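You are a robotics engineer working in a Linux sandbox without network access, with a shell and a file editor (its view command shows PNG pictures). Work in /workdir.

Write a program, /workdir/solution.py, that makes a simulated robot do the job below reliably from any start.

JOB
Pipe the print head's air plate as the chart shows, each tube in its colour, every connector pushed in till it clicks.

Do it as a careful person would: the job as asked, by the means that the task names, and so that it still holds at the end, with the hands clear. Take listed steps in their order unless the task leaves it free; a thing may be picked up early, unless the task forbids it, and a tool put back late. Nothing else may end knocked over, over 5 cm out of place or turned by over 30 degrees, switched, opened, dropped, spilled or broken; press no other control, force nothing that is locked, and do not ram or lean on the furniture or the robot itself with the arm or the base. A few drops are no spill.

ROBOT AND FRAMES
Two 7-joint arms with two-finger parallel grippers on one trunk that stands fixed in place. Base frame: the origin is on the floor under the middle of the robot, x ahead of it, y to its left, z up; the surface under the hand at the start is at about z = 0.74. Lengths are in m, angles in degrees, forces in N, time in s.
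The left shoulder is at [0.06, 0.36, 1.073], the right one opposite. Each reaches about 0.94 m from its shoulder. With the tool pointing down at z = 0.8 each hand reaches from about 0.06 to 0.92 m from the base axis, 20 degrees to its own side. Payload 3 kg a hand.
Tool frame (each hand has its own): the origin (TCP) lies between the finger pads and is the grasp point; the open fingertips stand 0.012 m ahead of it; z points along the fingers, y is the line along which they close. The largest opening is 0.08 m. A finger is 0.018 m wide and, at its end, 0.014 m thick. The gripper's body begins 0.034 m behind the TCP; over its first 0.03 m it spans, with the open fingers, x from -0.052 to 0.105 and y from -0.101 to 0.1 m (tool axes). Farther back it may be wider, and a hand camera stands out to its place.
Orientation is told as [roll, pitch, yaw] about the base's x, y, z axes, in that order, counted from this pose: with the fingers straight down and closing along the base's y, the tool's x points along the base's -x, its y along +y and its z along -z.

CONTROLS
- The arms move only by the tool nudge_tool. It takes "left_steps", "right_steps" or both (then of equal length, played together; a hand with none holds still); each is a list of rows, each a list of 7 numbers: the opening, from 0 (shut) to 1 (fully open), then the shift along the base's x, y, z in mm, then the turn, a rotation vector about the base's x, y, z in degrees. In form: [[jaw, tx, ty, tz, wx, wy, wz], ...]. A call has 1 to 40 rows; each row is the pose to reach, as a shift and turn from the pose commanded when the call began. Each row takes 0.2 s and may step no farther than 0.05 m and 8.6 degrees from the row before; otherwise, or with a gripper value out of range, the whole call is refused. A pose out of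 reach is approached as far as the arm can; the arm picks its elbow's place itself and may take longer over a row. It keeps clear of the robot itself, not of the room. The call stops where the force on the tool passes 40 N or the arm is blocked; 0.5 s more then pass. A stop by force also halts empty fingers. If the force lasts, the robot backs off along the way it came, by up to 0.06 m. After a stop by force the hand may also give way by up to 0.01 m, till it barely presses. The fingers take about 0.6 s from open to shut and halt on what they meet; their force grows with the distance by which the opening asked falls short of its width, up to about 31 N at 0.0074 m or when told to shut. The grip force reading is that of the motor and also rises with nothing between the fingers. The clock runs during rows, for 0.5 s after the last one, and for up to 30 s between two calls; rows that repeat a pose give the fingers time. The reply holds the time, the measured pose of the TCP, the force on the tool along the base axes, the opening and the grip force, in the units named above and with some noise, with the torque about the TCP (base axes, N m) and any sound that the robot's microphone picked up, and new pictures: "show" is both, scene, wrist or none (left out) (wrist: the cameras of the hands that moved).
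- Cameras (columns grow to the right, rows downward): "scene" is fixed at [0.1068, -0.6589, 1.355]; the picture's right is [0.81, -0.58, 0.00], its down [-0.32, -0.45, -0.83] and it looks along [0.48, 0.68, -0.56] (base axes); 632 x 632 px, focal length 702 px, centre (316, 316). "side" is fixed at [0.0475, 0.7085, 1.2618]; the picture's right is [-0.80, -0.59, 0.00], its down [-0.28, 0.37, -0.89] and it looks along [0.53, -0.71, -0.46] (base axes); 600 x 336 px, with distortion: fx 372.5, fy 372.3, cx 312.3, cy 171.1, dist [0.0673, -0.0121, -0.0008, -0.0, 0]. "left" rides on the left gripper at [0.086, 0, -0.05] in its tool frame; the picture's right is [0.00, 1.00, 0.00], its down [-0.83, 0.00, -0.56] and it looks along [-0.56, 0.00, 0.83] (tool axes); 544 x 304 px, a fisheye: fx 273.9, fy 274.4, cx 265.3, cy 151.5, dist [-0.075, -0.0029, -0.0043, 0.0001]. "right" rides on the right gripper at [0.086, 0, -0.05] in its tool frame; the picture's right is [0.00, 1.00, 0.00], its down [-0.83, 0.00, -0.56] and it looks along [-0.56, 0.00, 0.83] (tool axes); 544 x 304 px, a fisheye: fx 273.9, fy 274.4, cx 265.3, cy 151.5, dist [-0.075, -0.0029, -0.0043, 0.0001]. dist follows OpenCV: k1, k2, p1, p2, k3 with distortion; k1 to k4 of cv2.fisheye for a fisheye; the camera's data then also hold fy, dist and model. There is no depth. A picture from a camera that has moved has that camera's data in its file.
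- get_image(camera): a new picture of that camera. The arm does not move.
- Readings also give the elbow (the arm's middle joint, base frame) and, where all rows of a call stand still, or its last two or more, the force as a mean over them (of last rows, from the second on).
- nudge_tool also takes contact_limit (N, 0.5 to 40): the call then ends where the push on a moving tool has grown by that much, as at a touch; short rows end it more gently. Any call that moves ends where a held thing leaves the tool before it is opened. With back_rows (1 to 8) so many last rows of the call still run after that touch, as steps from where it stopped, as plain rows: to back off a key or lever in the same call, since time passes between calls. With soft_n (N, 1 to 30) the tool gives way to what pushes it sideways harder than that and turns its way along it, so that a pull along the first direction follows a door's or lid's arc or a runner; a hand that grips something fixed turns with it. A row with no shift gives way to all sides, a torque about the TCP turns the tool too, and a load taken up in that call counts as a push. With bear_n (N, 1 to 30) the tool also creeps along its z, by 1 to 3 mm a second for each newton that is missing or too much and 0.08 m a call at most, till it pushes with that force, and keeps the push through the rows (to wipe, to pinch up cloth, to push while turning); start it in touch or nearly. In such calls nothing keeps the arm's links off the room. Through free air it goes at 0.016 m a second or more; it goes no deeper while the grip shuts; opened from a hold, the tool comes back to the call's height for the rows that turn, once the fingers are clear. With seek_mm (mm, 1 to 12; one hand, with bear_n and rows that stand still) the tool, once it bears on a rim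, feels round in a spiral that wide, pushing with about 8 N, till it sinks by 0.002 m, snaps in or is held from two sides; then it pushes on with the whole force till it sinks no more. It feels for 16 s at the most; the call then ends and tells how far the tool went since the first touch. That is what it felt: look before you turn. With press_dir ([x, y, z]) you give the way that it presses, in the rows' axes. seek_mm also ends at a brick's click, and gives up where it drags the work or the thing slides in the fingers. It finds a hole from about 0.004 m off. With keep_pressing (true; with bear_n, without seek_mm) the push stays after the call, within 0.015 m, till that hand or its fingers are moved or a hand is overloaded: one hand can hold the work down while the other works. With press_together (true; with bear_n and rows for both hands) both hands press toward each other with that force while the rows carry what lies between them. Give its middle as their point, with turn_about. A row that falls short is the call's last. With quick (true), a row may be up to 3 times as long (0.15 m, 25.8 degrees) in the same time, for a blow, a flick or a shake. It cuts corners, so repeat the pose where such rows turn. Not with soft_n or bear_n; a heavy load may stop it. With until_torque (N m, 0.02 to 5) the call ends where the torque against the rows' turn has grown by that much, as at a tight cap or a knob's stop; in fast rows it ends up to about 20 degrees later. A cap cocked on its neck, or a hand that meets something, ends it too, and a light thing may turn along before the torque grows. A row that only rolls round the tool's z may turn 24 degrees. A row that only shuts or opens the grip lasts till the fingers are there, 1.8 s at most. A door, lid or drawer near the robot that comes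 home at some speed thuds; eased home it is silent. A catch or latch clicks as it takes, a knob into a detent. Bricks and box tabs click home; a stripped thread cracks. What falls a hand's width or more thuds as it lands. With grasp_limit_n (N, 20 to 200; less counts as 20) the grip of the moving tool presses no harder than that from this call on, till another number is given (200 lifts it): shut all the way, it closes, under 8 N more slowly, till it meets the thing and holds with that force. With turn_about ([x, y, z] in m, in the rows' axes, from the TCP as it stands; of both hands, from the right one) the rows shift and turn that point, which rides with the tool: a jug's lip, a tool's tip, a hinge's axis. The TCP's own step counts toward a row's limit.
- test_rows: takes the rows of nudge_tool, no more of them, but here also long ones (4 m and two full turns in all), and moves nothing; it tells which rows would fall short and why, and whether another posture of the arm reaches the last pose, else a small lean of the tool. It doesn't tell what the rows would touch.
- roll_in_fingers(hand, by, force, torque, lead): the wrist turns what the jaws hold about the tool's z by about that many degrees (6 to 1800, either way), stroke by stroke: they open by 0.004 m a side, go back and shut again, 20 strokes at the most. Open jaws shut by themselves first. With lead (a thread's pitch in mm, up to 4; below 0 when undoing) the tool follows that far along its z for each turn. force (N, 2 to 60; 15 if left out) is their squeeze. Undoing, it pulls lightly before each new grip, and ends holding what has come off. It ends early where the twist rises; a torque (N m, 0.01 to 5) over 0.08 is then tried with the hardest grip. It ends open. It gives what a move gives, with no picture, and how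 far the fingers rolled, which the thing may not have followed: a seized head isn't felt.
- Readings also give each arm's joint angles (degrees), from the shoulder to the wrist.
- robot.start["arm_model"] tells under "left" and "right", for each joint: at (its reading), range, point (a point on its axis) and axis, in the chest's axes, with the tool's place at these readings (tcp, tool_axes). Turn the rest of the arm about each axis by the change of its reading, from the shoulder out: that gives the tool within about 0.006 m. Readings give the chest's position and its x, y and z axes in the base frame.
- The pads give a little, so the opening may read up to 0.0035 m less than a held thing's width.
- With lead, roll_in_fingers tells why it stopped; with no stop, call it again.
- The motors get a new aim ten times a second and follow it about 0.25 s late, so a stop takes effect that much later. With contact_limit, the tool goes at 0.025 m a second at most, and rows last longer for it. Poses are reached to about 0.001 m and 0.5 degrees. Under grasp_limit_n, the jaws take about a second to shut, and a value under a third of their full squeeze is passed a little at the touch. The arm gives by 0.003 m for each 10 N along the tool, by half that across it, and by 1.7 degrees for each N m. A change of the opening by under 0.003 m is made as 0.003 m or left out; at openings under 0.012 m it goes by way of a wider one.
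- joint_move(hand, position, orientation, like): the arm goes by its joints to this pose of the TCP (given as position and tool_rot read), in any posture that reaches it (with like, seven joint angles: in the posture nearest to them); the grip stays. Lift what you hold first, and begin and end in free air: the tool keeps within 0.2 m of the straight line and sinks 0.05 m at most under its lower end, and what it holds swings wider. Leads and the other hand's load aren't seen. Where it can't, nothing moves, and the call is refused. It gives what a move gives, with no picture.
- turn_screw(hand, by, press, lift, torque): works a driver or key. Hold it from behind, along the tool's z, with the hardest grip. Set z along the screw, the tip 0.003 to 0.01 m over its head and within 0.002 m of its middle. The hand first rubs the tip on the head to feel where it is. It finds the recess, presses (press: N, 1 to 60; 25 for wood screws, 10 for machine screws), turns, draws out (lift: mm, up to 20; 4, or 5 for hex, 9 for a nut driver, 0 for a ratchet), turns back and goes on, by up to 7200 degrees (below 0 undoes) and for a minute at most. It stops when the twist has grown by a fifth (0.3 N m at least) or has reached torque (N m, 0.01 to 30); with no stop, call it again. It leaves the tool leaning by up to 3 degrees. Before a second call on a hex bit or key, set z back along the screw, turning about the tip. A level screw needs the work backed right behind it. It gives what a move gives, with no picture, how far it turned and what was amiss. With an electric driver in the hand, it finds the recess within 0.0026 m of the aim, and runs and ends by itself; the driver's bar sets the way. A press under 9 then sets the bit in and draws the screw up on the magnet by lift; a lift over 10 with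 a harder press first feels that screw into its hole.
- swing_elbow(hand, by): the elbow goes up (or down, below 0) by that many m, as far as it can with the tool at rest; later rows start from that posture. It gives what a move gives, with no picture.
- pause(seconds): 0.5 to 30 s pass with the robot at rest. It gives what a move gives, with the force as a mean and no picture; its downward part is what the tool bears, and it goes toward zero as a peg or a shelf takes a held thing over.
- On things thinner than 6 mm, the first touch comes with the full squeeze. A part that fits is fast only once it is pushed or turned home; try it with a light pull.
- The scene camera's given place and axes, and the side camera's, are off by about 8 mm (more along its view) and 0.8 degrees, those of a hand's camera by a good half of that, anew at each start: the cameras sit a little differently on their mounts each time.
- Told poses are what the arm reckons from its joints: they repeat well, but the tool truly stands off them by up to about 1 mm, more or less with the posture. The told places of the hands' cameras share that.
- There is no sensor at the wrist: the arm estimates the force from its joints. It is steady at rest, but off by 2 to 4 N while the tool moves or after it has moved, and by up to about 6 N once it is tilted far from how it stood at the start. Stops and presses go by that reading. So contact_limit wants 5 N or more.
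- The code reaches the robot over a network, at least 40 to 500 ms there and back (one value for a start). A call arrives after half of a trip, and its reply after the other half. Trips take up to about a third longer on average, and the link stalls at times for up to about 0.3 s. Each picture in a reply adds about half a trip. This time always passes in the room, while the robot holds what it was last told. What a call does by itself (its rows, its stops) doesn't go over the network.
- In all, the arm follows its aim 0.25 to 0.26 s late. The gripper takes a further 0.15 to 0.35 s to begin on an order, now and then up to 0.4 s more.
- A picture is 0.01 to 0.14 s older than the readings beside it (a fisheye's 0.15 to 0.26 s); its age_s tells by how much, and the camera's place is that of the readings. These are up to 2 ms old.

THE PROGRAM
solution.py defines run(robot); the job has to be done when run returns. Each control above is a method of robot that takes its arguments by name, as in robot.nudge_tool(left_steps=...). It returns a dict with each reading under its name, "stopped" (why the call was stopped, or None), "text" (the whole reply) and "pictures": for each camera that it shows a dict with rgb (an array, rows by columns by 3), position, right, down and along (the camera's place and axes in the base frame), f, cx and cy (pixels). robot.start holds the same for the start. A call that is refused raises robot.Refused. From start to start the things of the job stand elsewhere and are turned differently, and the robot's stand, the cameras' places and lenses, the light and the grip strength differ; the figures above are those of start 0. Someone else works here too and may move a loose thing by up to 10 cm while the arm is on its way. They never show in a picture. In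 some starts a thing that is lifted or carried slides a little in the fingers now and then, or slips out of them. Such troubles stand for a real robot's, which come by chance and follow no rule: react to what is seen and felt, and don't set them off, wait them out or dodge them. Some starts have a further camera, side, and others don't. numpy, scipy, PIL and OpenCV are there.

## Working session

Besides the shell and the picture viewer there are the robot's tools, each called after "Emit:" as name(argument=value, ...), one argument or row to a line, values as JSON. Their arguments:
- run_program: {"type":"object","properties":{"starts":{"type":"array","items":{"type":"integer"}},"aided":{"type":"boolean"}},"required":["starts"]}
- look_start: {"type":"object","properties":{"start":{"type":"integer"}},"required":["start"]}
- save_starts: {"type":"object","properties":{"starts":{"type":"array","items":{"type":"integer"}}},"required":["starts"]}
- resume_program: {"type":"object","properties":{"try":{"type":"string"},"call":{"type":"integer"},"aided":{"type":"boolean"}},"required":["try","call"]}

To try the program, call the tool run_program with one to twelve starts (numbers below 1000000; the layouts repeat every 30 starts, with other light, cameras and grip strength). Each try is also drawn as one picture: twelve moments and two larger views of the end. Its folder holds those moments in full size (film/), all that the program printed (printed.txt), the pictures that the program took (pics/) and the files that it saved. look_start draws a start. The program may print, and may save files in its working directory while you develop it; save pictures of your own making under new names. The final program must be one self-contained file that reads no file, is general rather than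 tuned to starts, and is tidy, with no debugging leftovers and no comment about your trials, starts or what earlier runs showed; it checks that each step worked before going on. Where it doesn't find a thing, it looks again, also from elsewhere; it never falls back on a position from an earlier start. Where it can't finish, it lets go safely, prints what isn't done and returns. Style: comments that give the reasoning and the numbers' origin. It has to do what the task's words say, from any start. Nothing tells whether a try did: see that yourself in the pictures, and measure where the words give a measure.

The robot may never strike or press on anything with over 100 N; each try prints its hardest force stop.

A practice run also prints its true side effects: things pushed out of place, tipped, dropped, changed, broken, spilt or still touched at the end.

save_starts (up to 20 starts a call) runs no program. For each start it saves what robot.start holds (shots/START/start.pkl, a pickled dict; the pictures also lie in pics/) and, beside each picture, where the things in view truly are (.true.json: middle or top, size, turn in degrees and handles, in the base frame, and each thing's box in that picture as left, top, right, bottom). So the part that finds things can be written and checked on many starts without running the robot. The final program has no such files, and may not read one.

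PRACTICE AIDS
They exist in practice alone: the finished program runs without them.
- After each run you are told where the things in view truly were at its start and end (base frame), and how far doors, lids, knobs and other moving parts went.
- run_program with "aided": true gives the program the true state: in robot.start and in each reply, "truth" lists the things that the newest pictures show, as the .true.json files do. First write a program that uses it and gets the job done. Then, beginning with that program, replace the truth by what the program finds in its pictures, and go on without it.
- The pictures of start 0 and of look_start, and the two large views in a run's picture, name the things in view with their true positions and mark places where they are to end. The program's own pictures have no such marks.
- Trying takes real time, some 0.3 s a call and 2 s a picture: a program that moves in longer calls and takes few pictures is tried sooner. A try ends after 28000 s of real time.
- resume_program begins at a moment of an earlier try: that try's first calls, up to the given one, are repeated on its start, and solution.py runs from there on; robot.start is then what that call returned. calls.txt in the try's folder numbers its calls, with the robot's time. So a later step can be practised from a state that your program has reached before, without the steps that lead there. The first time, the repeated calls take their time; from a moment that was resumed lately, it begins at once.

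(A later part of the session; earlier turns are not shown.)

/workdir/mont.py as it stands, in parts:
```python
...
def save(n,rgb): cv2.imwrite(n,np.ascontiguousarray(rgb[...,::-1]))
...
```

```bash
cd /workdir && sed -n 1,340p src/f_steps.py
```

```text
# ---------------------------------------------------------------- the job

# The chart, from left to right, so that the right hand always comes from the side that has no
# tubes yet. The far port is first: at the second one the tube then leads away from the hand.
CHART = [
    ("black", "AIR", "P"),
    ("green", "SQUEEGEE DOWN", "1A"), ("orange", "SQUEEGEE UP", "1B"),
    ("green", "FLOOD DOWN", "2A"), ("orange", "FLOOD UP", "2B"),
    ("orange", "LIFT DOWN", "3B"), ("green", "LIFT UP", "3A"),
]
# The bearing on which the right hand stands off each port. It keeps the camera between the
# collars, the fingers off the neighbouring connector and, at the cylinders, the hand off the chart.
APPROACH = {name: -120 for name in PORTS} | {
    "AIR": -65, "P": -65, "1A": -65, "1B": -105, "2A": -65, "2B": -95, "3A": -85, "3B": -95}

# What may be lowest of a hand, in its tool frame: the fingertips, the body's ends and the camera.
HAND_CORNERS = np.array([[0, 0, 0.015], [0, 0.1, -0.034], [0, -0.1, -0.034], [0.105, 0, -0.034], [0.12, 0, -0.064]])
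SLANT = 38          # between the fingers and a held connector: room for the tube above, the plate below
# The TCP stands this far above a held barrel's middle and off its axis. The fingers reach 15 mm
# below the TCP, the barrel 13 mm below its middle, so the barrel meets the collar first.
GRIP_HEIGHT, GRIP_DEPTH = 0.007, 0.004
# Where a hand pinches a tube, from a barrel's middle: at least, at best and at most. The left hand's
# short end then hangs clear of the plate, and far enough below for the right hand to take it.
HOLD = {"left": (0.113, 0.118, 0.133), "right": (0.068, 0.083, 0.098)}
SPAN = TUBE_LENGTH + 2 * CONNECTOR_HALF     # from one barrel's middle to the other
# How deep a stem seems to sink at most: under a push on the collar, down to the port's catch, and home.
ON_COLLAR, AT_CATCH, SEAT = 0.004, 0.0075, 0.01
SAG = 0.037         # the length that a tube takes up in bending from level to hanging
CLEAR = 1.03        # a height over the arches of the fitted tubes, which rise to 0.98
HEADING = 25        # the way a tube runs in the left hand: about that of the arches
# The left hand then leans to the left of that, round the tube, out of the right hand's way.
OFFERING = turn(level(HEADING) * -42) @ tool_axes(0, 0, HEADING + 180)
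LEAN_AWAY = turn(level(HEADING) * -10)
HANDOVER = np.array([0.5, 0.0, 1.36])       # both hands reach it, and a tube hangs clear of the arches
PASSING = -110      # the bearing from the left hand to the right one there; it suits both wrists' ranges
PARK = {"left": ([0.46, 0.36, 1.12], [0, 0, -90]), "right": ([0.46, -0.2, 1.12], [0, -10, 90])}
POSTURE = {"left": [0, -28, 0, 139, 0, 69, -90], "right": [18, -24, 0, 137, 11, 64, -76]}
ELBOW_IN = [-46, -67, 41, 157, 38, 85]      # for either arm, over a point near its shoulder


def slanted(bearing, slant):
    """A hand that stands off its TCP on a bearing, leaning so many degrees, the camera below."""
    return tool_axes(0, -slant, bearing + 180)


def upright_grip(slant):
    """A connector as it ought to lie in the tool's frame."""
    axes = slanted(0, slant)
    return Connector([-GRIP_DEPTH, 0, -GRIP_HEIGHT] @ axes, -UP @ axes)


def vantage(target, axes, back=0.0):
    """The TCP from which the camera sees a hanging connector from 25 degrees above, against the
    table, and the fingers stay 6 cm short of it."""
    sight = unit(axes @ SIGHT * [1, 1, 0]) * 0.91 - UP * 0.42
    return target - sight * (0.175 + back) - axes @ LENS


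class Piper:
    """The left hand holds a tube so that both connectors hang down; the right hand takes one after
    the other out of the air, upright as they have to go in, and plugs it."""

    def __init__(self, robot):
        self.rig = Rig(robot)
        self.plate = None
        self.seated = {}        # the ports that have clicked, and where each was found
        self.from_end = 0       # how far from a barrel's middle the tube is held
        self.drop = 0           # and how far below the left hand its longer end hangs
        self.origin = {}        # where each hand last found a tube

    def holds(self, hand):
        """Shut fingers read 0.0027 on a tube and 0.012 on a barrel."""
        return self.rig.jaw[hand] == 0 and self.rig.opening(hand) > 0.0012

    def holds_barrel(self):
        return self.holds("right") and 0.0105 < self.rig.opening("right") < 0.0135

    def feel_out(self, hand, shift, axes=None, limit=15):
        """Feels an open hand's way out of the tubes. Where one has caught on it, the hand gives way
        to its pull, and then backs out along the fingers or to either side."""
        rig = self.rig
        for way in ([0, 0, -1], [0, 1, 0], [0, -1, 0], [1, 0, 0], [0, 1, 0], [0, -1, 0]):
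            if rig.go(hand, rig.place(hand) + shift, axes, stride=0.005, contact_limit=limit):
                return
            dbg.state(rig, "  CAUGHT"); dbg.scene(rig, "caught")  #DBG
            rig.go(hand, rig.place(hand) + unit(rig.force(hand)) * 0.03, stride=0.005, contact_limit=15)
            self.open_wide(hand, 0.07)
            rig.go(hand, rig.place(hand) + rig.axes(hand) @ way * 0.07, stride=0.005, contact_limit=15)
        raise Trouble(f"the {hand} hand is caught")

    def open_wide(self, hand, opening=0.05):
        """The pads stand proud of the fingers and hook a tube that lies behind them, so a hand opens
        wide before it leaves one; but not down among the fitted connectors, 37 mm apart."""
        self.rig.set_jaw(hand, opening if self.rig.place(hand)[2] > COLLAR_TOP + 0.06 else 0.025)

    def park(self, hand):
        height = self.rig.place(hand)[2]
        if height < CLEAR:
            self.feel_out(hand, UP * (CLEAR + 0.03 - height))
        self.rig.settle(hand, *PARK[hand], POSTURE[hand])

    # ------------------------------------------------------------ looking

    def survey(self):
        """Finds the plate and trims both hand cameras on it."""
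        rig, down = self.rig, tool_axes(0, 30, 0)
        dbg.tag = "cal"  #DBG
        self.park("left")
        for spot in ((0.53, -0.08), (0.53, 0.05), (0.53, -0.22), (0.65, -0.08)):
            rig.go("right", view_of([*spot, COLLAR_TOP], 0.37, down), down, hold=2)
            pictures = {"right": [rig.look("right")], "left": []}
            plate = spot_plate(pictures["right"][0])
            if plate is None:
                continue
            # Each view: the spot on the plate, its distance, and the hand's pitch and yaw.
            for hand, views in (
                    ("right", ((-0.02, -0.07, 0.21, 25, -50), (-0.03, 0.08, 0.21, 25, 10),
                               (-0.02, 0.03, 0.23, -5, 55), (-0.03, -0.08, 0.21, 20, 115))),
                    ("left", ((-0.03, 0.08, 0.23, 15, 50), (-0.03, 0.06, 0.22, 20, -10), (-0.02, 0.05, 0.23, 0, -70)))):
                for x, y, distance, pitch, yaw in views:
                    axes = tool_axes(0, pitch, yaw)
                    rig.go(hand, view_of(plate.at(x, y), distance, axes), axes, hold=2)
                    pictures[hand].append(rig.look(hand))
                rig.go(hand, [0.44, SHOULDER[hand][1], 1.12], tool_axes(*PARK[hand][1]))
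            self.plate = calibrate(rig, plate, pictures)
            if self.plate is not None:
                pickle.dump((self.plate.middle, self.plate.yaw, rig.trim), open("cal.pkl", "wb"))  #DBG
                self.park("left")
                self.park("right")
                return
        raise Trouble("the plate was not found")

    def locate(self, hand, colour, guess, axes):
        """A hanging connector near guess, from two pictures of a hand so turned. If it doesn't show,
        the hand looks again from farther back, and against another background."""
        rig = self.rig
        rig.jaw[hand] = 0.8
        # Neither the fitted connectors count, nor the tube's other end, which hangs some 0.12 m higher.
        heights = (COLLAR_TOP + 0.06, guess.middle[2] + 0.06)
        dbg.tag = "hang"  #DBG
        for swing, back in ((0, 0.0), (0, 0.05), (0, 0.0), (-20, 0.05), (-20, 0.0)):
            turned, pictures = turn(UP * swing) @ axes, []
            for side in (0.055, -0.055):
                rig.go(hand, vantage(guess.middle, turned, back) + turned[:, 1] * side, turned, hold=2)
                pictures.append(rig.look(hand))
            spotted, score = spot_connector(pictures, colour, guess, 0.04 + back, heights)
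            fitted, share = fit_any_tilt(pictures, colour, spotted)
            dbg.say("  locate", dbg.n, "off", (fitted.middle - guess.middle) * 1000, "tilt", np.degrees(fitted.axis[:2]), round(score, 2), round(share, 2), dbg.near(fitted.middle))  #DBG
            if score > 0.35 and share > 0.7:
                if back == 0:
                    return fitted
                guess = Connector(fitted.middle, guess.axis)
        raise Trouble(f"no {colour} connector hangs where it should")

    def in_hand(self, colour, held, picture=None, both_ends=False):
        """The connector in the right hand, in the tool's frame, measured anew; or None."""
        place, axes = self.rig.place("right"), self.rig.axes("right")
        seen = measure_held(picture or self.rig.look("right"), colour,
                            Connector(place + axes @ held.middle, axes @ held.axis), axes[:, 1], both_ends)
        return seen and Connector((seen.middle - place) @ axes * [1, 0, 1], held.axis)

    # ------------------------------------------------------------ fetching a tube

    def pinch(self, hand, colour, spot):
        """Looks for a tube of the colour round a spot on that hand's side of the plate, and lifts it.
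        Tells whether one lay there."""
        rig, side, failed = self.rig, SIDE[hand], []
        middle = np.r_[self.plate.at(spot[0], spot[1] * side)[:2], TABLE]
        neutral = tool_axes(0, 0, -50 * side)       # from here the short way round is never past the wrist's stop
        for _ in range(6):
            axes = tool_axes(0, 25, -90 * side)
            rig.jaw[hand] = 1.0
            dbg.tag = "table"  #DBG
            rig.go(hand, view_of(middle - [0, 0.04 * side, 0], 0.4, axes), axes, hold=2)
            table = TableMap(rig.look(hand), middle, (0.36, 0.24))
            choice = best_pinch(table, self.plate, hand, colour, HOLD[hand], failed)
            if choice is None:
                return False
            point, yaw, course, self.from_end = choice
            axes, reach = tool_axes(0, 0, yaw), (point - SHOULDER[hand]) * [1, 1, 0]
            # On the way down the wrist passes the shoulder's height, and needs room there.
            shaft = (point + unit(reach) * max(NEAR - np.linalg.norm(reach), 0))[:2].tolist()
            rig.jaw[hand] = PINCH_OPENING / 0.08
            rig.go(hand, [*shaft, CLEAR + 0.05], neutral)
            rig.go(hand, axes=axes)
            if np.linalg.norm(reach) < NEAR:
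                rig.settle(hand, [*shaft, CLEAR + 0.05], [0, 0, yaw], [*ELBOW_IN, rig.joints(hand)[6] - 20])
            rig.go(hand, [*shaft, TABLE + 0.1], axes)
            rig.go(hand, [*point[:2], TABLE + 0.06], axes, stride=0.012, hold=2)
            dbg.tag = "over"  #DBG
            # The tube may have been moved since the first picture.
            offset = tube_offset(rig.look(hand), colour, course, axes[:, 1])
            if offset is not None:
                point = point + offset
                rig.go(hand, [*point[:2], TABLE + 0.018], axes, stride=0.005, contact_limit=10)
                # The fingertips, 0.012 ahead of the TCP, have to touch the table to get round a 4 mm tube.
                rig.go(hand, [*point[:2], TABLE + 0.009], axes, stride=0.001, contact_limit=6)
                rig.set_jaw(hand, 0)
                dbg.state(rig, "  pinched")  #DBG
                if not self.holds(hand) or rig.opening(hand) > 0.0045:
                    rig.set_jaw(hand, PINCH_OPENING)
            rig.go(hand, [*shaft, TABLE + 0.1], axes, stride=0.02)
            rig.go(hand, [*shaft, 1.15], axes, stride=0.025)
            rig.go(hand, axes=neutral)
            if np.linalg.norm(reach) < NEAR:
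                self.park(hand)
            if self.holds(hand):
                self.origin[hand] = point
                return True
            failed.append(point)
        raise Trouble(f"the {colour} tube could not be picked up")

    def hand_over(self, colour):
        """The right hand holds a tube at or near one end; the left one takes it near the other."""
        rig, across = self.rig, level(PASSING)
        rig.go("right", [HANDOVER[0], rig.place("right")[1], HANDOVER[2]], stride=0.025)
        rig.go("right", HANDOVER, slanted(PASSING, 0), stride=0.025)
        # From a held barrel the tube first rises, so it hangs higher and farther out.
        out, down = (0.0, SPAN - 0.1) if self.holds_barrel() else (0.035, SPAN - SAG - self.from_end)
        hanging = Connector(HANDOVER - across * out - UP * down, -UP)
        # Level and with the camera on top, so that the tube lies in the fingers as after a pinch.
        axes = slanted(PASSING + 180, 90) @ turn([0, 0, 180])
        rig.go("left", vantage(hanging.middle, axes, 0.06), tool_axes(0, 0, -20))
        rig.go("left", vantage(hanging.middle, axes, 0.03), axes)
        for _ in range(3):
            hanging = self.locate("left", colour, hanging, axes)
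            point, pictures = hanging.middle + UP * HOLD["left"][1], []
            dbg.tag = "tube"  #DBG
            for side in (-0.035, 0.035):
                rig.go("left", point - across * 0.06 - UP * 0.02 + axes[:, 1] * side, axes, hold=2)
                pictures.append(rig.look("left"))
            point = spot_tube(pictures, colour, point)
            if point is None:
                continue
            rig.jaw["left"] = 0.4
            rig.go("left", point - across * 0.05, axes)
            rig.go("left", point - across * 0.002, axes, stride=0.015, hold=2)
            rig.set_jaw("left", 0)
            rig.look("left"); dbg.state(rig, "  handed")  #DBG
            if self.holds("left"):
                break
            rig.set_jaw("left", 0.05)
            rig.go("left", point - across * 0.06)
        else:
            raise Trouble("the left hand missed the tube")
        self.from_end = HOLD["left"][1]
        # The hands swap roles like a see-saw, so that the right one's end is not let fall or kinked.
        pivot, chord = np.cross(UP, across), HANDOVER - point
        for share in np.linspace(0.2, 1, 5):
            place, tipped = point + UP * 0.05 * share, turn(pivot * 80 * share)
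            rig.move({"left": (place, tipped @ axes),
                      "right": (place + turn(pivot * 130 * share) @ chord, tipped @ slanted(PASSING, 0))}, stride=0.03)
        dbg.tag = "seesaw"; rig.look("left"); rig.look("right"); dbg.state(rig, "  seesaw")  #DBG
        rig.set_jaw("right", 0.04)
        rig.go("right", rig.place("right") + across * 0.06, stride=0.02)
        self.park("right")
        rig.go("left", place + [0, 0.1, 0], tool_axes(0, 0, 0), stride=0.025)

    def fetch(self, colour):
        """Gets a tube into the left hand, unless it has one."""
        # The tubes lie 0.2 to 0.45 m to the sides of the plate's middle.
        for spot in ((0, 0.32), (0.12, 0.25), (-0.08, 0.25), (0, 0.46)):
            for hand in SIDE:
                if not any(map(self.holds, SIDE)) and not self.pinch(hand, colour, spot):
                    self.park(hand)
        if self.holds("right"):
            self.hand_over(colour)
        if not self.holds("left"):
            raise Trouble(f"no {colour} tube was found")

    def put_down(self, hand):
        """Lays the hand's tube where there has been room for one. Going sideways as it goes down,
        the hand leaves both ends trailing."""
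        rig, side = self.rig, SIDE[hand]
        x = np.clip(self.origin.get(hand, self.plate.middle)[0], self.plate.middle[0] - 0.05, 0.65)
        spot = np.array([x, self.plate.middle[1] + 0.42 * side, TABLE])
        axes = tool_axes(0, 0, 0)
        rig.go(hand, [*rig.place(hand)[:2], 1.28], stride=0.025)
        rig.go(hand, axes=tool_axes(0, 0, -50 * side))
        rig.go(hand, spot + [0, -0.17 * side, 0.5], axes, stride=0.025)
        rig.go(hand, spot + [0, -0.17 * side, 0.3], stride=0.025)
        rig.go(hand, spot + UP * 0.03, stride=0.005, contact_limit=10)
        self.let_go(hand)

    # ------------------------------------------------------------ plugging

    def take(self, colour, guess, bearing, clearance, rise, tipping):
        """The right hand takes a connector that hangs from the left one. Gives it as it hung and as
        it lies in the tool's frame; the tube, bearing on the hand, tips it by tipping degrees."""
        rig, depth, aside = self.rig, GRIP_DEPTH, level(bearing + 90)
        for attempt in range(6):
            if not self.holds("left"):
                raise Trouble("the tube slipped out")
            # Black shows only against the table, not against the floor.
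            hanging = self.locate("right", colour, guess, slanted(-105 if colour == "black" else bearing, 25))
            guess = Connector(hanging.middle, guess.axis)
            # The box on the gripper's back, 34 mm wide, would push the tube away. The hand comes rolled
            # and off centre, so that the tube passes beside the box; shutting lines the barrel up.
            way = -np.sign((rig.place("left") - hanging.middle) @ aside)
            # A bend at the connector's root tilts it, but hardly the tube at the height of the box.
            bend = (hanging.axis - guess.axis) @ aside
            course = hanging.axis - aside * bend * (0.7 if bend * way > 0 else 0)
            roll = turn(level(bearing) * -(15 + 4 * (attempt % 3)) * way)
            axes = turn_from(-UP, course) @ roll @ slanted(bearing, SLANT)
            place = hanging.along(-GRIP_HEIGHT - rise) + level(bearing) * depth + aside * clearance * way
            if (place + HAND_CORNERS @ axes.T)[:, 2].min() < COLLAR_TOP + 0.04:
                raise Trouble("the connector hangs too low to be taken")
            rig.jaw["right"] = 0.6
            rig.go("right", place + level(bearing) * 0.05, axes)
            rig.go("right", place, axes, stride=0.01, hold=3)
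            if np.linalg.norm(rig.place("right") - place) > 0.003:
                # The robot keeps the right wrist clear of the left hand.
                rig.go("right", place + level(bearing) * 0.05, stride=0.015)
                rig.go("left", axes=LEAN_AWAY @ rig.axes("left"), swing=3)
                continue
            rig.set_jaw("right", 0)
            dbg.tag = "held"  #DBG
            held = self.holds_barrel() and self.in_hand(colour, upright_grip(SLANT + tipping), both_ends=attempt < 3)
            dbg.held(rig, held)  #DBG
            if held:
                # Too low or too far out, a barrel lies on the pads' corners alone and turns under the push.
                low = held.middle @ held.axis - GRIP_HEIGHT
                out = -held.middle @ np.cross([0, 1, 0], held.axis) - GRIP_DEPTH
                if abs(low) < 0.0032 and out < 0.004 and low + out < 0.0055:
                    return hanging, held
                rise, depth = rise - 0.8 * low, depth - 0.5 * max(out, 0)
            elif self.holds_barrel():
                rise += 0.001       # the barrel's top may lie past the picture's edge
            rig.set_jaw("right", 0.048)
            rig.go("right", place + level(bearing) * 0.05, stride=0.015)
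        raise Trouble("the connector was missed")

    def press_home(self, bearing, rest):
        """Pushes on a connector whose stem is in its port, till it clicks or slides in the fingers.
        One that stands aslant there is wedged, so the hand rocks it 5 degrees either way about its
        tip, under a growing load. rest is the force reading without any."""
        # The catch is 3.5 mm from home, and the barrel may slide by as much again.
        rig, floor = self.rig, self.rig.place("right")[2] - 0.007
        plan = [(load, angle) for load in (20, 24, 28) for angle in 2.5 * np.array([-1, -1, 1, 1, 1, 1, -1, -1])]
```

```bash
cd /workdir && sed -n 340,660p src/f_steps.py
```

```text
        plan = [(load, angle) for load in (20, 24, 28) for angle in 2.5 * np.array([-1, -1, 1, 1, 1, 1, -1, -1])]
        lever = UP * (CONNECTOR_HALF + GRIP_HEIGHT - 0.003) + level(bearing) * GRIP_DEPTH
        for _ in range(60):
            if "snap" in rig.heard or not plan or rig.place("right")[2] < floor:
                break
            force = rig.force("right") - rest
            if force[2] < plan[0][0]:
                # The arm gives 0.3 to 0.7 mm for each newton, and not straight; the side push is taken out.
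                shift, rock = force * [0.0003, 0.0003, 0] - UP * (0.003 if force[2] < 12 else 0.0015), np.eye(3)
            else:
                rock = turn(level(bearing + 90) * plan.pop(0)[1])
                shift = rock @ lever - lever
            rig.go("right", rig.place("right") + shift, rock @ rig.axes("right"), hold=2, contact_limit=40)
        dbg.say("   pressed", dbg.n, len(plan), rig.force("right") - rest, round((rig.place("right")[2] - floor - 0.007) * 1000, 1), rig.heard[7:])  #DBG
        # The arm is let relax, or it would jump when the fingers open.
        for _ in range(8):
            force = rig.force("right") - rest
            if force[2] > 4:
                rig.go("right", rig.place("right") + force * 0.0003, hold=2)

    def grip_in_port(self, port, depth, bearing):
        """The open fingers close on a connector whose stem stands so deep in a port. Gives it in the
        tool's frame, or None."""
        rig, axes, held = self.rig, slanted(bearing, SLANT), upright_grip(SLANT)
        place = port - UP * depth - axes @ held.along(CONNECTOR_HALF)
        rig.go("right", place, axes, stride=0.004, contact_limit=10, hold=2)
        rig.set_jaw("right", 0)
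        return held if self.holds_barrel() else None

    def stem(self, held):
        """Where the tip of the right hand's connector is."""
        return self.rig.place("right") + self.rig.axes("right") @ held.along(CONNECTOR_HALF)

    def work_home(self, colour, held, port, bearing, rest):
        """Presses a connector whose stem is in its port; where that doesn't click it in, the fingers
        grip it anew and press again. Gives it as it then lies in them."""
        rig = self.rig
        self.press_home(bearing, rest)
        for _ in range(2):
            if "snap" in rig.heard or not self.holds_barrel():
                break
            held = self.in_hand(colour, held) or held
            dbg.held(rig, held, port)  #DBG
            # Only a stem that surely stands in the port is let go of.
            if not ON_COLLAR < (port - self.stem(held))[2] < AT_CATCH:
                break
            rig.set_jaw("right", 0.018)
            held = self.grip_in_port(port, 0.008, bearing)
            if held is None:
                raise Trouble("the connector slipped out")
            self.press_home(bearing, rest)
        return held

    def plug(self, name, colour, held, escort=None):
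        """Plugs the held connector into a port. The left hand keeps the offset escort from the stem."""
        rig, bearing, port = self.rig, APPROACH[name], self.plate.port(name)

        def stem_to(tip, **options):
            axes = slanted(bearing, angle_between(held.axis, UP))
            place = tip - axes @ held.along(CONNECTOR_HALF)
            if escort is None:
                return rig.go("right", place, axes, **options)
            for _ in range(4):
                stopped = not rig.move({"right": (place, axes), "left": (tip + escort, OFFERING)}, **options)
                if stopped or np.linalg.norm(rig.place("right") - place) < 0.003:
                    return not stopped
                # The robot ends a move that brings one arm too near the other.
                away = level(bearing) * -0.015 - UP * 0.003
                escort[:] += away
                rig.go("left", rig.place("left") + away)
            raise Trouble("the arms are in each other's way")

        # The second end stays on a leash of 0.33 m, so it goes no higher than it has to.
        stem_to(port + UP * (0.2 if escort is not None else 0.13), stride=0.025)
        rig.raise_elbow("right")
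        # The arm's errors change with its posture, so the port is measured again in this one.
        dbg.tag = "port"  #DBG
        rays, measured = [], [held]
        for side in (0.035, -0.035):
            stem_to(port + UP * 0.08 + level(bearing + 90) * side, stride=0.02, hold=2)
            picture = rig.look("right")
            measured.append(self.in_hand(colour, held, picture) or measured[-1])
            collar = find_collar(picture, port, 0.006)
            if collar is not None:
                rays.append((picture.eye, unit(collar - picture.eye)))
        dbg.say("  port", name, len(rays), (meeting_point(rays, port) - port) * 1000, np.array([m.middle @ np.cross([0, 1, 0], m.axis) for m in measured]) * 1000 + 0.0001)  #DBG
        port = meeting_point(rays, port)
        # The connector's distance from the camera is the least sure, so it is the median of the three.
        outwards = np.cross([0, 1, 0], held.axis)
        errors = [(other.middle - measured[-1].middle) @ outwards for other in measured]
        held = Connector(measured[-1].middle + outwards * np.median(errors), held.axis)
        stem_to(port + UP * 0.06, stride=0.02)
        aim = np.zeros(3)
        for attempt in range(6):
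            if not self.holds_barrel():
                raise Trouble("the connector slipped out")
            stem_to(port + aim + UP * 0.018, stride=0.01)
            rest = rig.force("right")
            stem_to(port + aim + UP * 0.002, stride=0.004, contact_limit=8, hold=2)
            rig.heard = ""
            dbg.held(rig, held, port)  #DBG
            if escort is not None:
                rig.go("left", port - UP * 0.005 + escort)
            rig.go("right", hold=4, bear_n=22, seek_mm=4, press_dir=[0, 0, -1])
            dbg.held(rig, held, port)  #DBG
            dbg.tag = "stuck"  #DBG
            if "snap" in rig.heard:
                break
            tip = self.stem(held) - port
            aside, depth = tip * [1, 1, 0], -tip[2]
            # A barrel that slides up in the fingers makes the stem seem deeper than the catch. Beside
            # the collar it seems so too, but there it also stands well off.
            if ON_COLLAR < depth < (SEAT if np.linalg.norm(aside) < 0.0035 else AT_CATCH):
                held = self.work_home(colour, held, port, bearing, rest)
                if "snap" in rig.heard:
                    break
            # The stem has stayed on the collar, or was in the port, or has slid off on the side where it was off.
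            if depth < ON_COLLAR:
                aim = level(bearing) * 0.003 * (1 + attempt // 2) * (-1) ** (attempt + 1)
            elif depth < AT_CATCH:
                aim = aside
            elif np.linalg.norm(aside) > 0.002:
                aim = aim - unit(aside) * 0.004
            rig.go("right", rig.place("right") + UP * 0.035, stride=0.003, hold=2, contact_limit=30)
            dbg.tag = "held"  #DBG
            held = self.in_hand(colour, held) or held
        else:
            raise Trouble(f"the connector did not click into {name}")
        self.seated[name] = port
        self.withdraw(bearing)

    def withdraw(self, bearing):
        """The right hand lets go of a connector at a port and leaves on a bearing."""
        rig = self.rig
        rig.set_jaw("right", 0.022)
        rig.go("right", rig.place("right") + level(bearing) * 0.035 + UP * 0.02, stride=0.005, contact_limit=10)
        if bearing < -110:
            # The left end of the gripper's body lies 6 cm deep in the last arch, and would hook it in rising.
            rig.go("right", rig.place("right") + level(-50) * 0.055 + UP * 0.012, stride=0.005, contact_limit=10)
        self.feel_out("right", [0, -0.03, 0.05], slanted(-85, 25))

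    def lay_aside(self, first, second):
        """Lays a finished arch over with the gripper's body: to the left, or the black one towards
        the robot. Left upright, it would sag over the next ports. It springs back unless it is held
        down for some seconds."""
        rig, far, near = self.rig, self.plate.port(first), self.plate.port(second)
        # Square to the arch, as far as the camera then keeps off the chart. The black loop is narrow
        # and sags towards the hand.
        bearing, run_up = (-25, 0.15) if first == "AIR" else (min(bearing_of(far - near) - 90, -60), 0.11)
        # At that height the fingertips pass 25 mm over the fitted connectors, and they go down
        # between the valves and the cylinders, or in front of the plate.
        middle = (far + near) / 2 + UP * 0.075
        start = middle + level(bearing) * run_up + UP * 0.02
        end = middle + (far - near) * 0.12 - level(bearing) * 0.08
        rig.jaw["right"] = 0.02
        rig.go("right", start, slanted(bearing, 0), stride=0.025)
        rig.go("right", end, stride=0.005, contact_limit=18)
        rig.go("right", end - UP * 0.045, stride=0.005, contact_limit=12)
        rig.wait(5)
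        dbg.leans(self, "pressed")  #DBG
        # The arch lies tight round the fingers and would hang on to them, so they leave as they came.
        rig.go("right", end + level(bearing) * 0.035, stride=0.005, contact_limit=18)
        rig.go("right", start, stride=0.005, contact_limit=18)

    def inwards(self, name):
        """How far the left hand stays off a port. Turned to offer a tube it reaches from 0.5 to 0.87 m;
        beyond that the tube has to slant."""
        distance = np.linalg.norm((self.plate.port(name) - SHOULDER["left"])[:2])
        return level(135) * max(distance - 0.87, 0) + level(0) * np.clip(1.4 * (0.5 - distance), 0, 0.06)

    def first_end(self, colour, first):
        """Fetches a tube and plugs its longer end; the left hand keeps hold."""
        rig = self.rig
        self.fetch(colour)
        # It is offered beside the plate, high enough for the right hand to pass over the arches.
        below = Connector([0.48, min(self.plate.middle[1] + 0.27, 0.25), CLEAR], [-0.04, 0, -1])
        station = below.middle - level(HEADING) * 0.035 + UP * (SPAN - self.from_end - SAG)
        rig.go("left", [*rig.place("left")[:2], station[2]], tool_axes(0, 0, -70), stride=0.025)
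        waiting = below.middle + [0.07, -0.22, 0.06]
        rig.move({"left": (station, OFFERING), "right": (waiting, slanted(-60, 25))}, stride=0.025)
        rig.wait(4)         # the swing dies down in about 2 s, and the tube goes on sagging for longer
        hanging, held = self.take(colour, below, -60, 0.007, -0.0025, -1)
        self.drop = rig.place("left")[2] - hanging.middle[2]
        # The hold leaves 0.22 m. With 0.03 m less, the other end would hang too low over the plate.
        if self.drop < 0.19:
            raise Trouble("the tube is held too near its middle")
        # The right wrist has come close under the left hand, and moves off before it turns.
        rig.go("right", rig.place("right") + level(-80) * 0.04 + UP * 0.008, slanted(-60, SLANT), stride=0.015)
        # The left hand goes along on the left, clear of the right wrist, with some slack in the tube.
        self.plug(first, colour, held, level(65) * 0.05 + self.inwards(first) + UP * (self.drop - 0.005))

    def second_end(self, colour, first, second):
        """Plugs the end that still hangs from the left hand, and lays the arch over."""
        rig, outwards = self.rig, level(HEADING + 180)
        # It is offered to the right of the last arch. It hangs 48 mm out and 14 degrees aslant.
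        place = self.plate.port(first) + outwards * 0.03 + self.inwards(first) + UP * (self.drop + 0.001)
        guess = Connector(place + outwards * 0.047 - UP * (SPAN - self.drop - 0.052), outwards * 0.25 - UP)
        rig.go("right", guess.middle + level(-80) * 0.12 + UP * 0.03, slanted(-80, 25), stride=0.025)
        rig.go("left", place, OFFERING, stride=0.015)
        rig.wait(2.5)
        held = self.take(colour, guess, -80, 0.002, 0.0013, 3)[1]
        self.open_wide("left")
        self.feel_out("left", rig.axes("left")[:, 2] * -0.03, limit=10)
        self.feel_out("left", level(115) * 0.11 + UP * 0.08, turn(level(HEADING) * 25) @ OFFERING, limit=10)
        self.park("left")
        self.plug(second, colour, held)
        self.lay_aside(first, second)
        self.park("right")
        dbg.tag = "done"; rig.look("right"); dbg.leans(self, "done")  #DBG

    def pipe(self, colour, first, second):
        """Fits one tube, from whatever an earlier go at it has left."""
        if first not in self.seated or not self.holds("left"):
            for name in self.seated.keys() & {first, second}:
                self.unplug(name)
            self.first_end(colour, first)
        self.second_end(colour, first, second)

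    # ------------------------------------------------------------ when a step fails

    def let_go(self, hand):
        """Opens a hand, feels its way back, up and home, and parks it."""
        rig = self.rig
        self.open_wide(hand)
        rig.go(hand, rig.place(hand) - rig.axes(hand)[:, 2] * 0.05, stride=0.005, contact_limit=15)
        self.feel_out(hand, UP * max(CLEAR + 0.03 - rig.place(hand)[2], 0.01))
        self.feel_out(hand, (PARK[hand][0] - rig.place(hand)) * 0.5)
        self.park(hand)

    def unplug(self, name):
        """Pulls out the one fitted end of a tube and lifts the tube by it. That is the surest way
        to get hold of a tube whose other end lies somewhere on the plate."""
        rig, bearing = self.rig, APPROACH[name]
        port = self.seated[name]
        rig.jaw["right"] = 0.3
        rig.go("right", port + level(bearing) * 0.04 + UP * 0.16, slanted(bearing, SLANT), stride=0.025)
        rig.go("right", port + level(bearing) * 0.035 + UP * 0.04, stride=0.01)
        rig.heard = ""
        if self.grip_in_port(port, SEAT, bearing):
            rig.go("right", rig.place("right") + UP * 0.03, stride=0.001, contact_limit=35)
        dbg.state(rig, "  unplug " + rig.heard)  #DBG
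        if "pop" not in rig.heard:
            raise Trouble(f"the connector does not come out of {name}")
        del self.seated[name]
        rig.popped = False
        if not rig.go("right", rig.place("right") + UP * 0.37, stride=0.005, contact_limit=15):
            raise Trouble("the tube is caught")

    def recover(self, ports, afresh):
        """Frees the hands after a failed step. Unless the tube is to be picked up afresh, one of them
        keeps it: the left hand, or the right one if it is nowhere plugged in."""
        rig, plugged = self.rig, self.seated.keys() & ports
        keepers = list(SIDE) if not plugged else ["left"] if plugged == {ports[0]} and not afresh else []
        # A tube may hang from one hand to the other, so that only one order frees them.
        for order in (("left", "right"), ("right", "left"), ("left", "right")):
            with contextlib.suppress(Trouble):
                holding = [hand for hand in keepers if self.holds(hand)]
                if "right" in holding and rig.place("right")[2] < CLEAR:
                    rise = UP * (CLEAR - rig.place("right")[2])
                    rig.move({hand: (rig.place(hand) + rise, None) for hand in holding}, stride=0.005, contact_limit=30)
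                for hand in order:
                    if hand not in holding[:1]:
                        self.let_go(hand)
                if holding and afresh:
                    self.put_down(holding[0])
                return
            if plugged:
                keepers = []
        raise Trouble("the hands could not be freed")

    def inspect(self):
        """After a connector was heard to pop out: a port whose collar shows bare is to be done again."""
        rig, count = self.rig, len(self.seated)
        dbg.tag = "inspect"  #DBG
        for x, y, yaw in ((0, -0.08, 90), (-0.03, 0.0, 30), (0, 0.08, 90)):
            axes = tool_axes(0, 30, yaw)
            rig.go("right", view_of(self.plate.at(x, y), 0.3, axes), axes, hold=2)
            picture = rig.look("right")
            dbg.say("  bare", [name for name in PORTS if find_collar(picture, self.plate.port(name), 0.003) is not None])  #DBG
            for name, port in list(self.seated.items()):
                if find_collar(picture, port, 0.003) is not None:
                    del self.seated[name]
        if len(self.seated) == count:
            print("a connector was heard to come loose, but every port is still taken")
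        self.park("right")
        rig.popped = False

    def missing(self):
        return [tube for tube in CHART if not self.seated.keys() >= set(tube[1:])]

    def work(self):
        """Fits the tubes in turn, with up to eight goes at each."""
        self.survey()
        goes = dict.fromkeys(CHART, 0)
        while tube := next((tube for tube in self.missing() if goes[tube] < 8), None):
            goes[tube] += 1
            dbg.state(self.rig, f"== {tube[1]}")  #DBG
            try:
                self.pipe(*tube)
            except Trouble as trouble:
                print(f"{tube[1]} to {tube[2]}: {trouble}")
                dbg.say("TROUBLE", trouble); dbg.state(self.rig, ""); dbg.scene(self.rig, "trouble")  #DBG
                self.recover(tube[1:], afresh=goes[tube] % 2 == 0)
            if self.rig.popped and not any(map(self.holds, SIDE)):
                self.inspect()


def run(robot):
    piper = Piper(robot)
    try:
        piper.work()
    except Trouble as trouble:
        print(trouble)
        dbg.say("FATAL", trouble); dbg.state(piper.rig, "")  #DBG
        for hand in filter(piper.holds, SIDE):
            with contextlib.suppress(Trouble):
                piper.put_down(hand)
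    for colour, first, second in piper.missing():
        print(f"not done: the {colour} tube from {first} to {second}")
    dbg.scene(piper.rig, "end")  #DBG
```

```bash
cd /workdir && cat > t62.py <<'EOF'
import sys,glob
from PIL import Image, ImageDraw
run=sys.argv[1]
ds=sorted(glob.glob(f'runs/{run}_start*'),key=lambda d:int(d.split('start')[1]))
for d in ds[:1]:
    print(Image.open(d+'/film.png').size, Image.open(sorted(glob.glob(d+'/film/11_*'))[0]).size)
EOF
python t62.py 051
```

```text
(1280, 1000) (640, 400)
```

```bash
cd /workdir && cat > t62.py <<'EOF'
import sys,glob
from PIL import Image, ImageDraw
run=sys.argv[1]
ds=sorted(glob.glob(f'runs/{run}_start*'),key=lambda d:int(d.split('start')[1]))
for k in range(0,len(ds),4):
    out=Image.new('RGB',(1280,1600))
    for i,d in enumerate(ds[k:k+4]):
        im=Image.open(d+'/film.png').convert('RGB')
        W,H=im.size
        out.paste(im.crop((0,H-400,W,H)),(0,400*i))
        ImageDraw.Draw(out).text((5,400*i+380),d,fill=(255,0,0))
    out.save(f'v/end_{run}_{k//4}.png')
EOF
python t62.py 051; ls v/end_051*
```

```text
v/end_051_0.png
v/end_051_1.png
v/end_051_2.png
```

View /workdir/v/end_051_0.png

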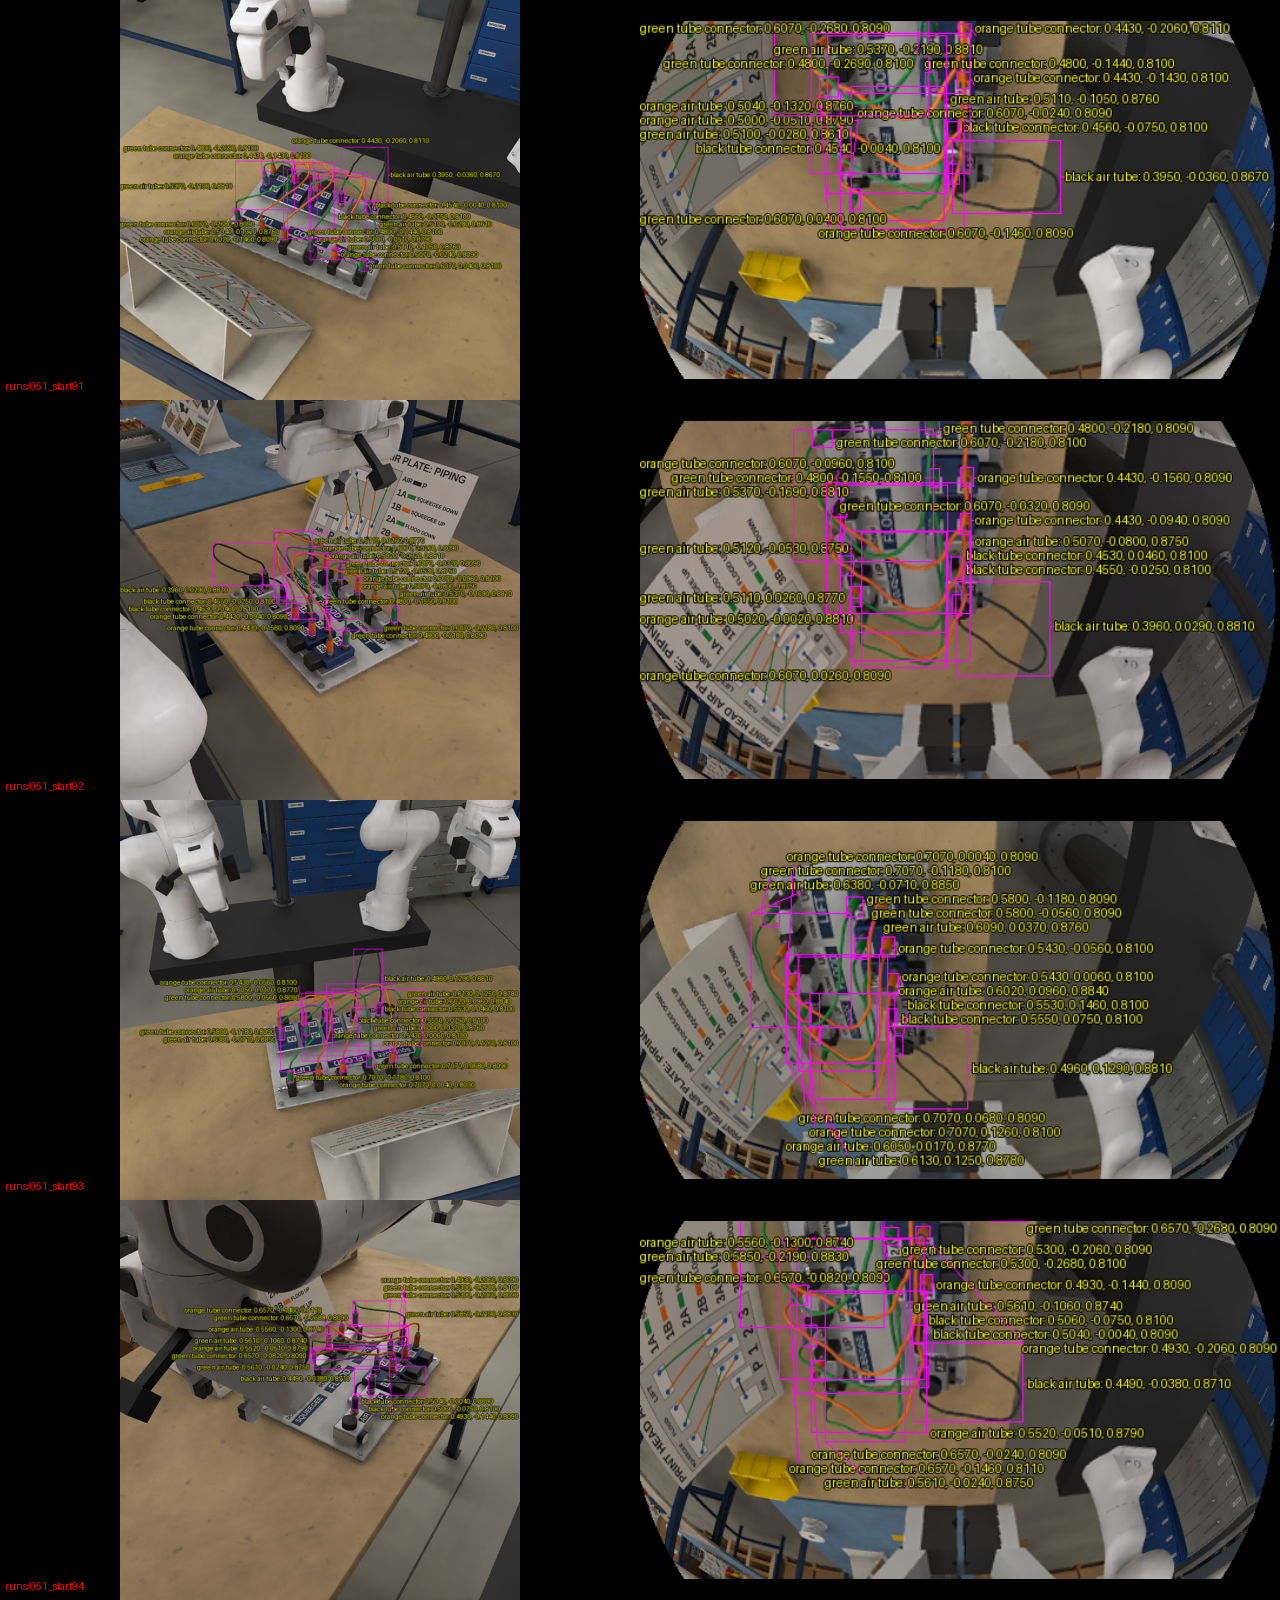

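```bash
cd /workdir && cp final_051.py solution.py && cp -r src src_c10 && cat final.sh build.sh && cat t60.py && cat src/a_geom.py src/b_rig.py
```

```text
#!/bin/sh
# the single file without the debugging hooks
cd /workdir; cat src/[a-z]_*.py | grep -v '#DBG$' > solution.py; python3 -m py_compile solution.py
#!/bin/sh
# build.sh [exp.py]: the parts, the debugging hooks and an experiment
cd /workdir; cat src/[a-z]_*.py src/dbg.py > core.py; cat core.py $1 > solution.py; python3 -m py_compile solution.py
from off import *
import json
run='runs/051_start104'
L=[l.split() for l in open(run+'/calls.txt')]
gi=[i for i,l in enumerate(L) if len(l)>3 and l[3]=='get_image']
allp=[f for f in sorted(glob.glob(run+'/pics/*.png'),key=lambda f:int(f.split('/')[-1].split('_')[0])) if not f.split('/')[-1].startswith('000')]
s=''.join({'nudge_tool':'.','get_image':'i','pause':'P','joint_move':'J','swing_elbow':'E'}.get(l[3],'?') for l in L if len(l)>3)
held=[k for k,i in enumerate(gi) if s[i-6:i+1]=='i.i...i']
def load(f):
    d=json.load(open(f[:-4]+'.json')); d['rgb']=cv2.imread(f)[...,::-1].copy(); return d
if __name__=='__main__':
    ims=[]
    for k in held[0:5]+held[10:15]+held[15:20]:
        ims.append(up(np.ascontiguousarray(load(allp[k])['rgb'][184:,215:315]),2))
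    for f in ('runs/050_start67/p279.pkl','runs/050_start67/p309.pkl','runs/050_start73/p138.pkl','runs/050_start73/p164.pkl','runs/050_start73/p051.pkl'):
        r=pickle.load(open(f,'rb')); print(r['trim'].round(4)); ims.append(up(np.ascontiguousarray(r['data']['rgb'][184:,215:315]),2))
    save('v/a.png',mont(ims,10))
"""Pipes the print head's air plate: seven tubes, each with a push-in connector at either end.

The hand cameras find the plate by its blue collars and are trimmed on them. For each tube the left
hand gets a grip from which both connectors hang free, by way of the right hand if the tube lies on
that side. The right hand takes one connector after the other out of the air, measures it in its
fingers, and pushes it into its port till it clicks. Lengths are in m and angles in degrees.
"""
import contextlib

import cv2
import numpy as np
from scipy import ndimage
from scipy.optimize import least_squares
from scipy.spatial.transform import Rotation

UP = np.array([0.0, 0.0, 1.0])


# ---------------------------------------------------------------- geometry

def unit(vector):
    vector = np.asarray(vector, float)
    return vector / np.linalg.norm(vector)


def level(bearing):
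    """The level direction that lies so many degrees left of straight ahead."""
    return np.array([np.cos(np.radians(bearing)), np.sin(np.radians(bearing)), 0.0])


def bearing_of(vector):
    return np.degrees(np.arctan2(vector[1], vector[0]))


def angle_between(a, b):
    return np.degrees(np.arccos(np.clip(unit(a) @ unit(b), -1, 1)))


def turn(vector):
    """The matrix of a rotation vector in degrees."""
    return Rotation.from_rotvec(vector, degrees=True).as_matrix()


def turn_from(a, b):
    """The least rotation that takes the direction a to b."""
    axis = np.cross(unit(a), unit(b))
    return turn(axis / max(np.linalg.norm(axis), 1e-9) * angle_between(a, b))


def tool_axes(roll, pitch, yaw):
    """The tool's x, y and z as columns, from an orientation as the robot tells it."""
    return Rotation.from_euler("xyz", [roll, pitch, yaw], degrees=True).as_matrix() @ np.diag([-1.0, 1.0, -1.0])


# ---------------------------------------------------------------- cameras

LENS = np.array([0.086, 0.0, -0.051])       # a hand camera's place in its tool frame
SIGHT = unit([-0.56, 0.0, 0.83])            # and the way it looks


class Picture:
    """A hand camera's picture. trim corrects the camera's told data: a shift (m) and a turn
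    (rad) in the camera's own axes."""

    def __init__(self, data, trim):
        self.data = data
        self.rgb = data["rgb"].astype(np.float32)
        self.set_trim(trim)

    def set_trim(self, trim):
        data = self.data
        told = Rotation.from_matrix(np.array([data["right"], data["down"], data["along"]]).T)
        self.eye = np.array(data["position"]) + told.apply(trim[:3])
        self.axes = (told * Rotation.from_rotvec(trim[3:6])).as_matrix()
        self.focal = np.array([data["f"], data["fy"]])
        self.centre = np.array([data["cx"], data["cy"]])

    def bend(self, angle):
        """The fisheye's image radius, over the angle off its axis."""
        return np.polyval([*self.data["dist"][::-1], 1.0], angle * angle)

    def project(self, points):
        local = (np.asarray(points) - self.eye) @ self.axes
        radius = np.hypot(local[..., 0], local[..., 1]) + 1e-12
        angle = np.minimum(np.arctan2(radius, local[..., 2]), 1.45)
        return self.centre + self.focal * local[..., :2] * (angle * self.bend(angle) / radius)[..., None]

    def shows(self, points, margin=3):
        """Whether points lie in the picture; its corners, past 62 degrees, are black."""
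        rows, columns = self.rgb.shape[:2]
        pixel = self.project(points)
        sight = np.asarray(points) - self.eye
        ahead = sight @ self.axes[:, 2] > 0.47 * np.linalg.norm(sight, axis=-1)
        return ahead & np.all((pixel > margin) & (pixel < [columns - 1 - margin, rows - 1 - margin]), axis=-1)

    def sample(self, points, image=None):
        """The image (by default the colours) at a two-dimensional array of points."""
        pixel = self.project(points).astype(np.float32)
        return cv2.remap(self.rgb if image is None else image, pixel[..., 0], pixel[..., 1],
                         cv2.INTER_LINEAR, borderMode=cv2.BORDER_REPLICATE)


def level_grid(middle, half, step):
    """Points of a level plane round middle; rows run along x and columns along y."""
    x, y = (np.arange(-round(h / step), round(h / step) + 1) * step for h in np.broadcast_to(half, 2))
    return np.stack(np.broadcast_arrays(x[:, None], y[None, :], 0.0), axis=-1) + middle


def view_of(target, distance, axes):
    """The TCP at which a hand so turned has the target in the middle of its picture."""
    return np.asarray(target) - axes @ (LENS + SIGHT * distance)


# ---------------------------------------------------------------- arms

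class Trouble(Exception):
    """A step did not work."""


class Rig:
    """The two arms, with the newest readings and the trim of their cameras."""

    def __init__(self, robot):
        self.robot = robot
        self.reply = robot.start
        self.jaw = {hand: 1.0 for hand in ("left", "right")}
        self.trim = {hand: np.zeros(6) for hand in ("left", "right")}
        self.heard = ""         # the sounds since this was last emptied
        self.popped = False     # whether a connector has been heard to come out

    def take(self, reply):
        self.reply = reply
        sounds = " ".join(line for line in reply["text"].splitlines() if line.startswith("heard"))
        self.heard += sounds
        self.popped |= "pop" in sounds
        dbg.reply(self)  #DBG

    def place(self, hand):
        return np.array(self.reply[hand + "_position"])

    def axes(self, hand):
        return tool_axes(*self.reply[hand + "_tool_rot"])

    def joints(self, hand):
        return np.array(self.reply[hand + "_joint angles"])

    def force(self, hand):
        return np.array(self.reply[hand + "_ft_force"])

    def opening(self, hand):
        return self.reply[hand + "_opening"]

    def move(self, goals, hold=0, stride=0.035, swing=8.0, **options):
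        """Takes each hand of goals to its (place, axes) on a straight line, both together; None
        keeps either as it is. Rows are reckoned from the measured pose, so errors don't add up.
        stride (m) and swing (degrees) are a row's longest step. options go to nudge_tool and
        ask for a stop, so the move tells whether none came; without them a stop is trouble."""
        paths, count = {}, 1
        for hand, (place, axes) in goals.items():
            shift = np.zeros(3) if place is None else np.asarray(place) - self.place(hand)
            spin = np.zeros(3) if axes is None else Rotation.from_matrix(
                axes @ self.axes(hand).T).as_rotvec(degrees=True)
            count = max(count, int(np.ceil(max(np.linalg.norm(shift) / stride, np.linalg.norm(spin) / swing))))
            paths[hand] = np.r_[shift * 1000, spin]
        shares, done = [*np.arange(1, count + 1) / count] + [1.0] * hold, 0.0
        while shares:
            part, shares = shares[:40], shares[40:]
            steps = {hand + "_steps": [[self.jaw[hand], *(path * (share - done)).tolist()] for share in part]
                     for hand, path in paths.items()}
            try:
                self.take(self.robot.nudge_tool(**steps, **options))
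            except self.robot.Refused as refusal:
                raise Trouble(f"a move was refused: {refusal}") from refusal
            if self.reply["stopped"]:
                if not options:
                    raise Trouble("a move was stopped: " + self.reply["stopped"])
                return False
            done = part[-1]
        dbg.goal(self, goals)  #DBG
        return True

    def go(self, hand, place=None, axes=None, **options):
        return self.move({hand: (place, axes)}, **options)

    def settle(self, hand, place, orientation, posture):
        """Goes to a pose, and there to a known posture, from which the elbow wanders off move by move."""
        self.go(hand, place, tool_axes(*orientation))
        if np.abs(self.joints(hand) - posture).max() > 8:
            with contextlib.suppress(self.robot.Refused):
                self.take(self.robot.joint_move(hand=hand, position=place, orientation=orientation,
                                                like=np.round(posture).tolist()))

    def raise_elbow(self, hand):
        """Near the other arm the robot may swing an elbow far out and down, and it stays there."""
        if abs(self.joints(hand)[2]) > 45:
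            with contextlib.suppress(self.robot.Refused):
                self.take(self.robot.swing_elbow(hand=hand, by=0.1))
            dbg.say("  elbow", dbg.n, self.joints(hand).round())  #DBG

    def set_jaw(self, hand, opening):
        """Opens or shuts the fingers to a width in m; a lone row lasts till they are there."""
        self.jaw[hand] = opening / 0.08
        self.go(hand, hold=3)

    def wait(self, seconds):
        self.take(self.robot.pause(seconds=seconds))

    def look(self, hand):
        """A picture from a hand at rest."""
        reply = self.robot.get_image(camera=hand)
        # The camera's told place and the TCP's reading disagree by a millimetre; moves go by the reading.
        data = reply["pictures"][hand] | {"position": self.place(hand) + self.axes(hand) @ LENS}
        dbg.picture(self, hand, reply, data)  #DBG
        return Picture(data, self.trim[hand])
```

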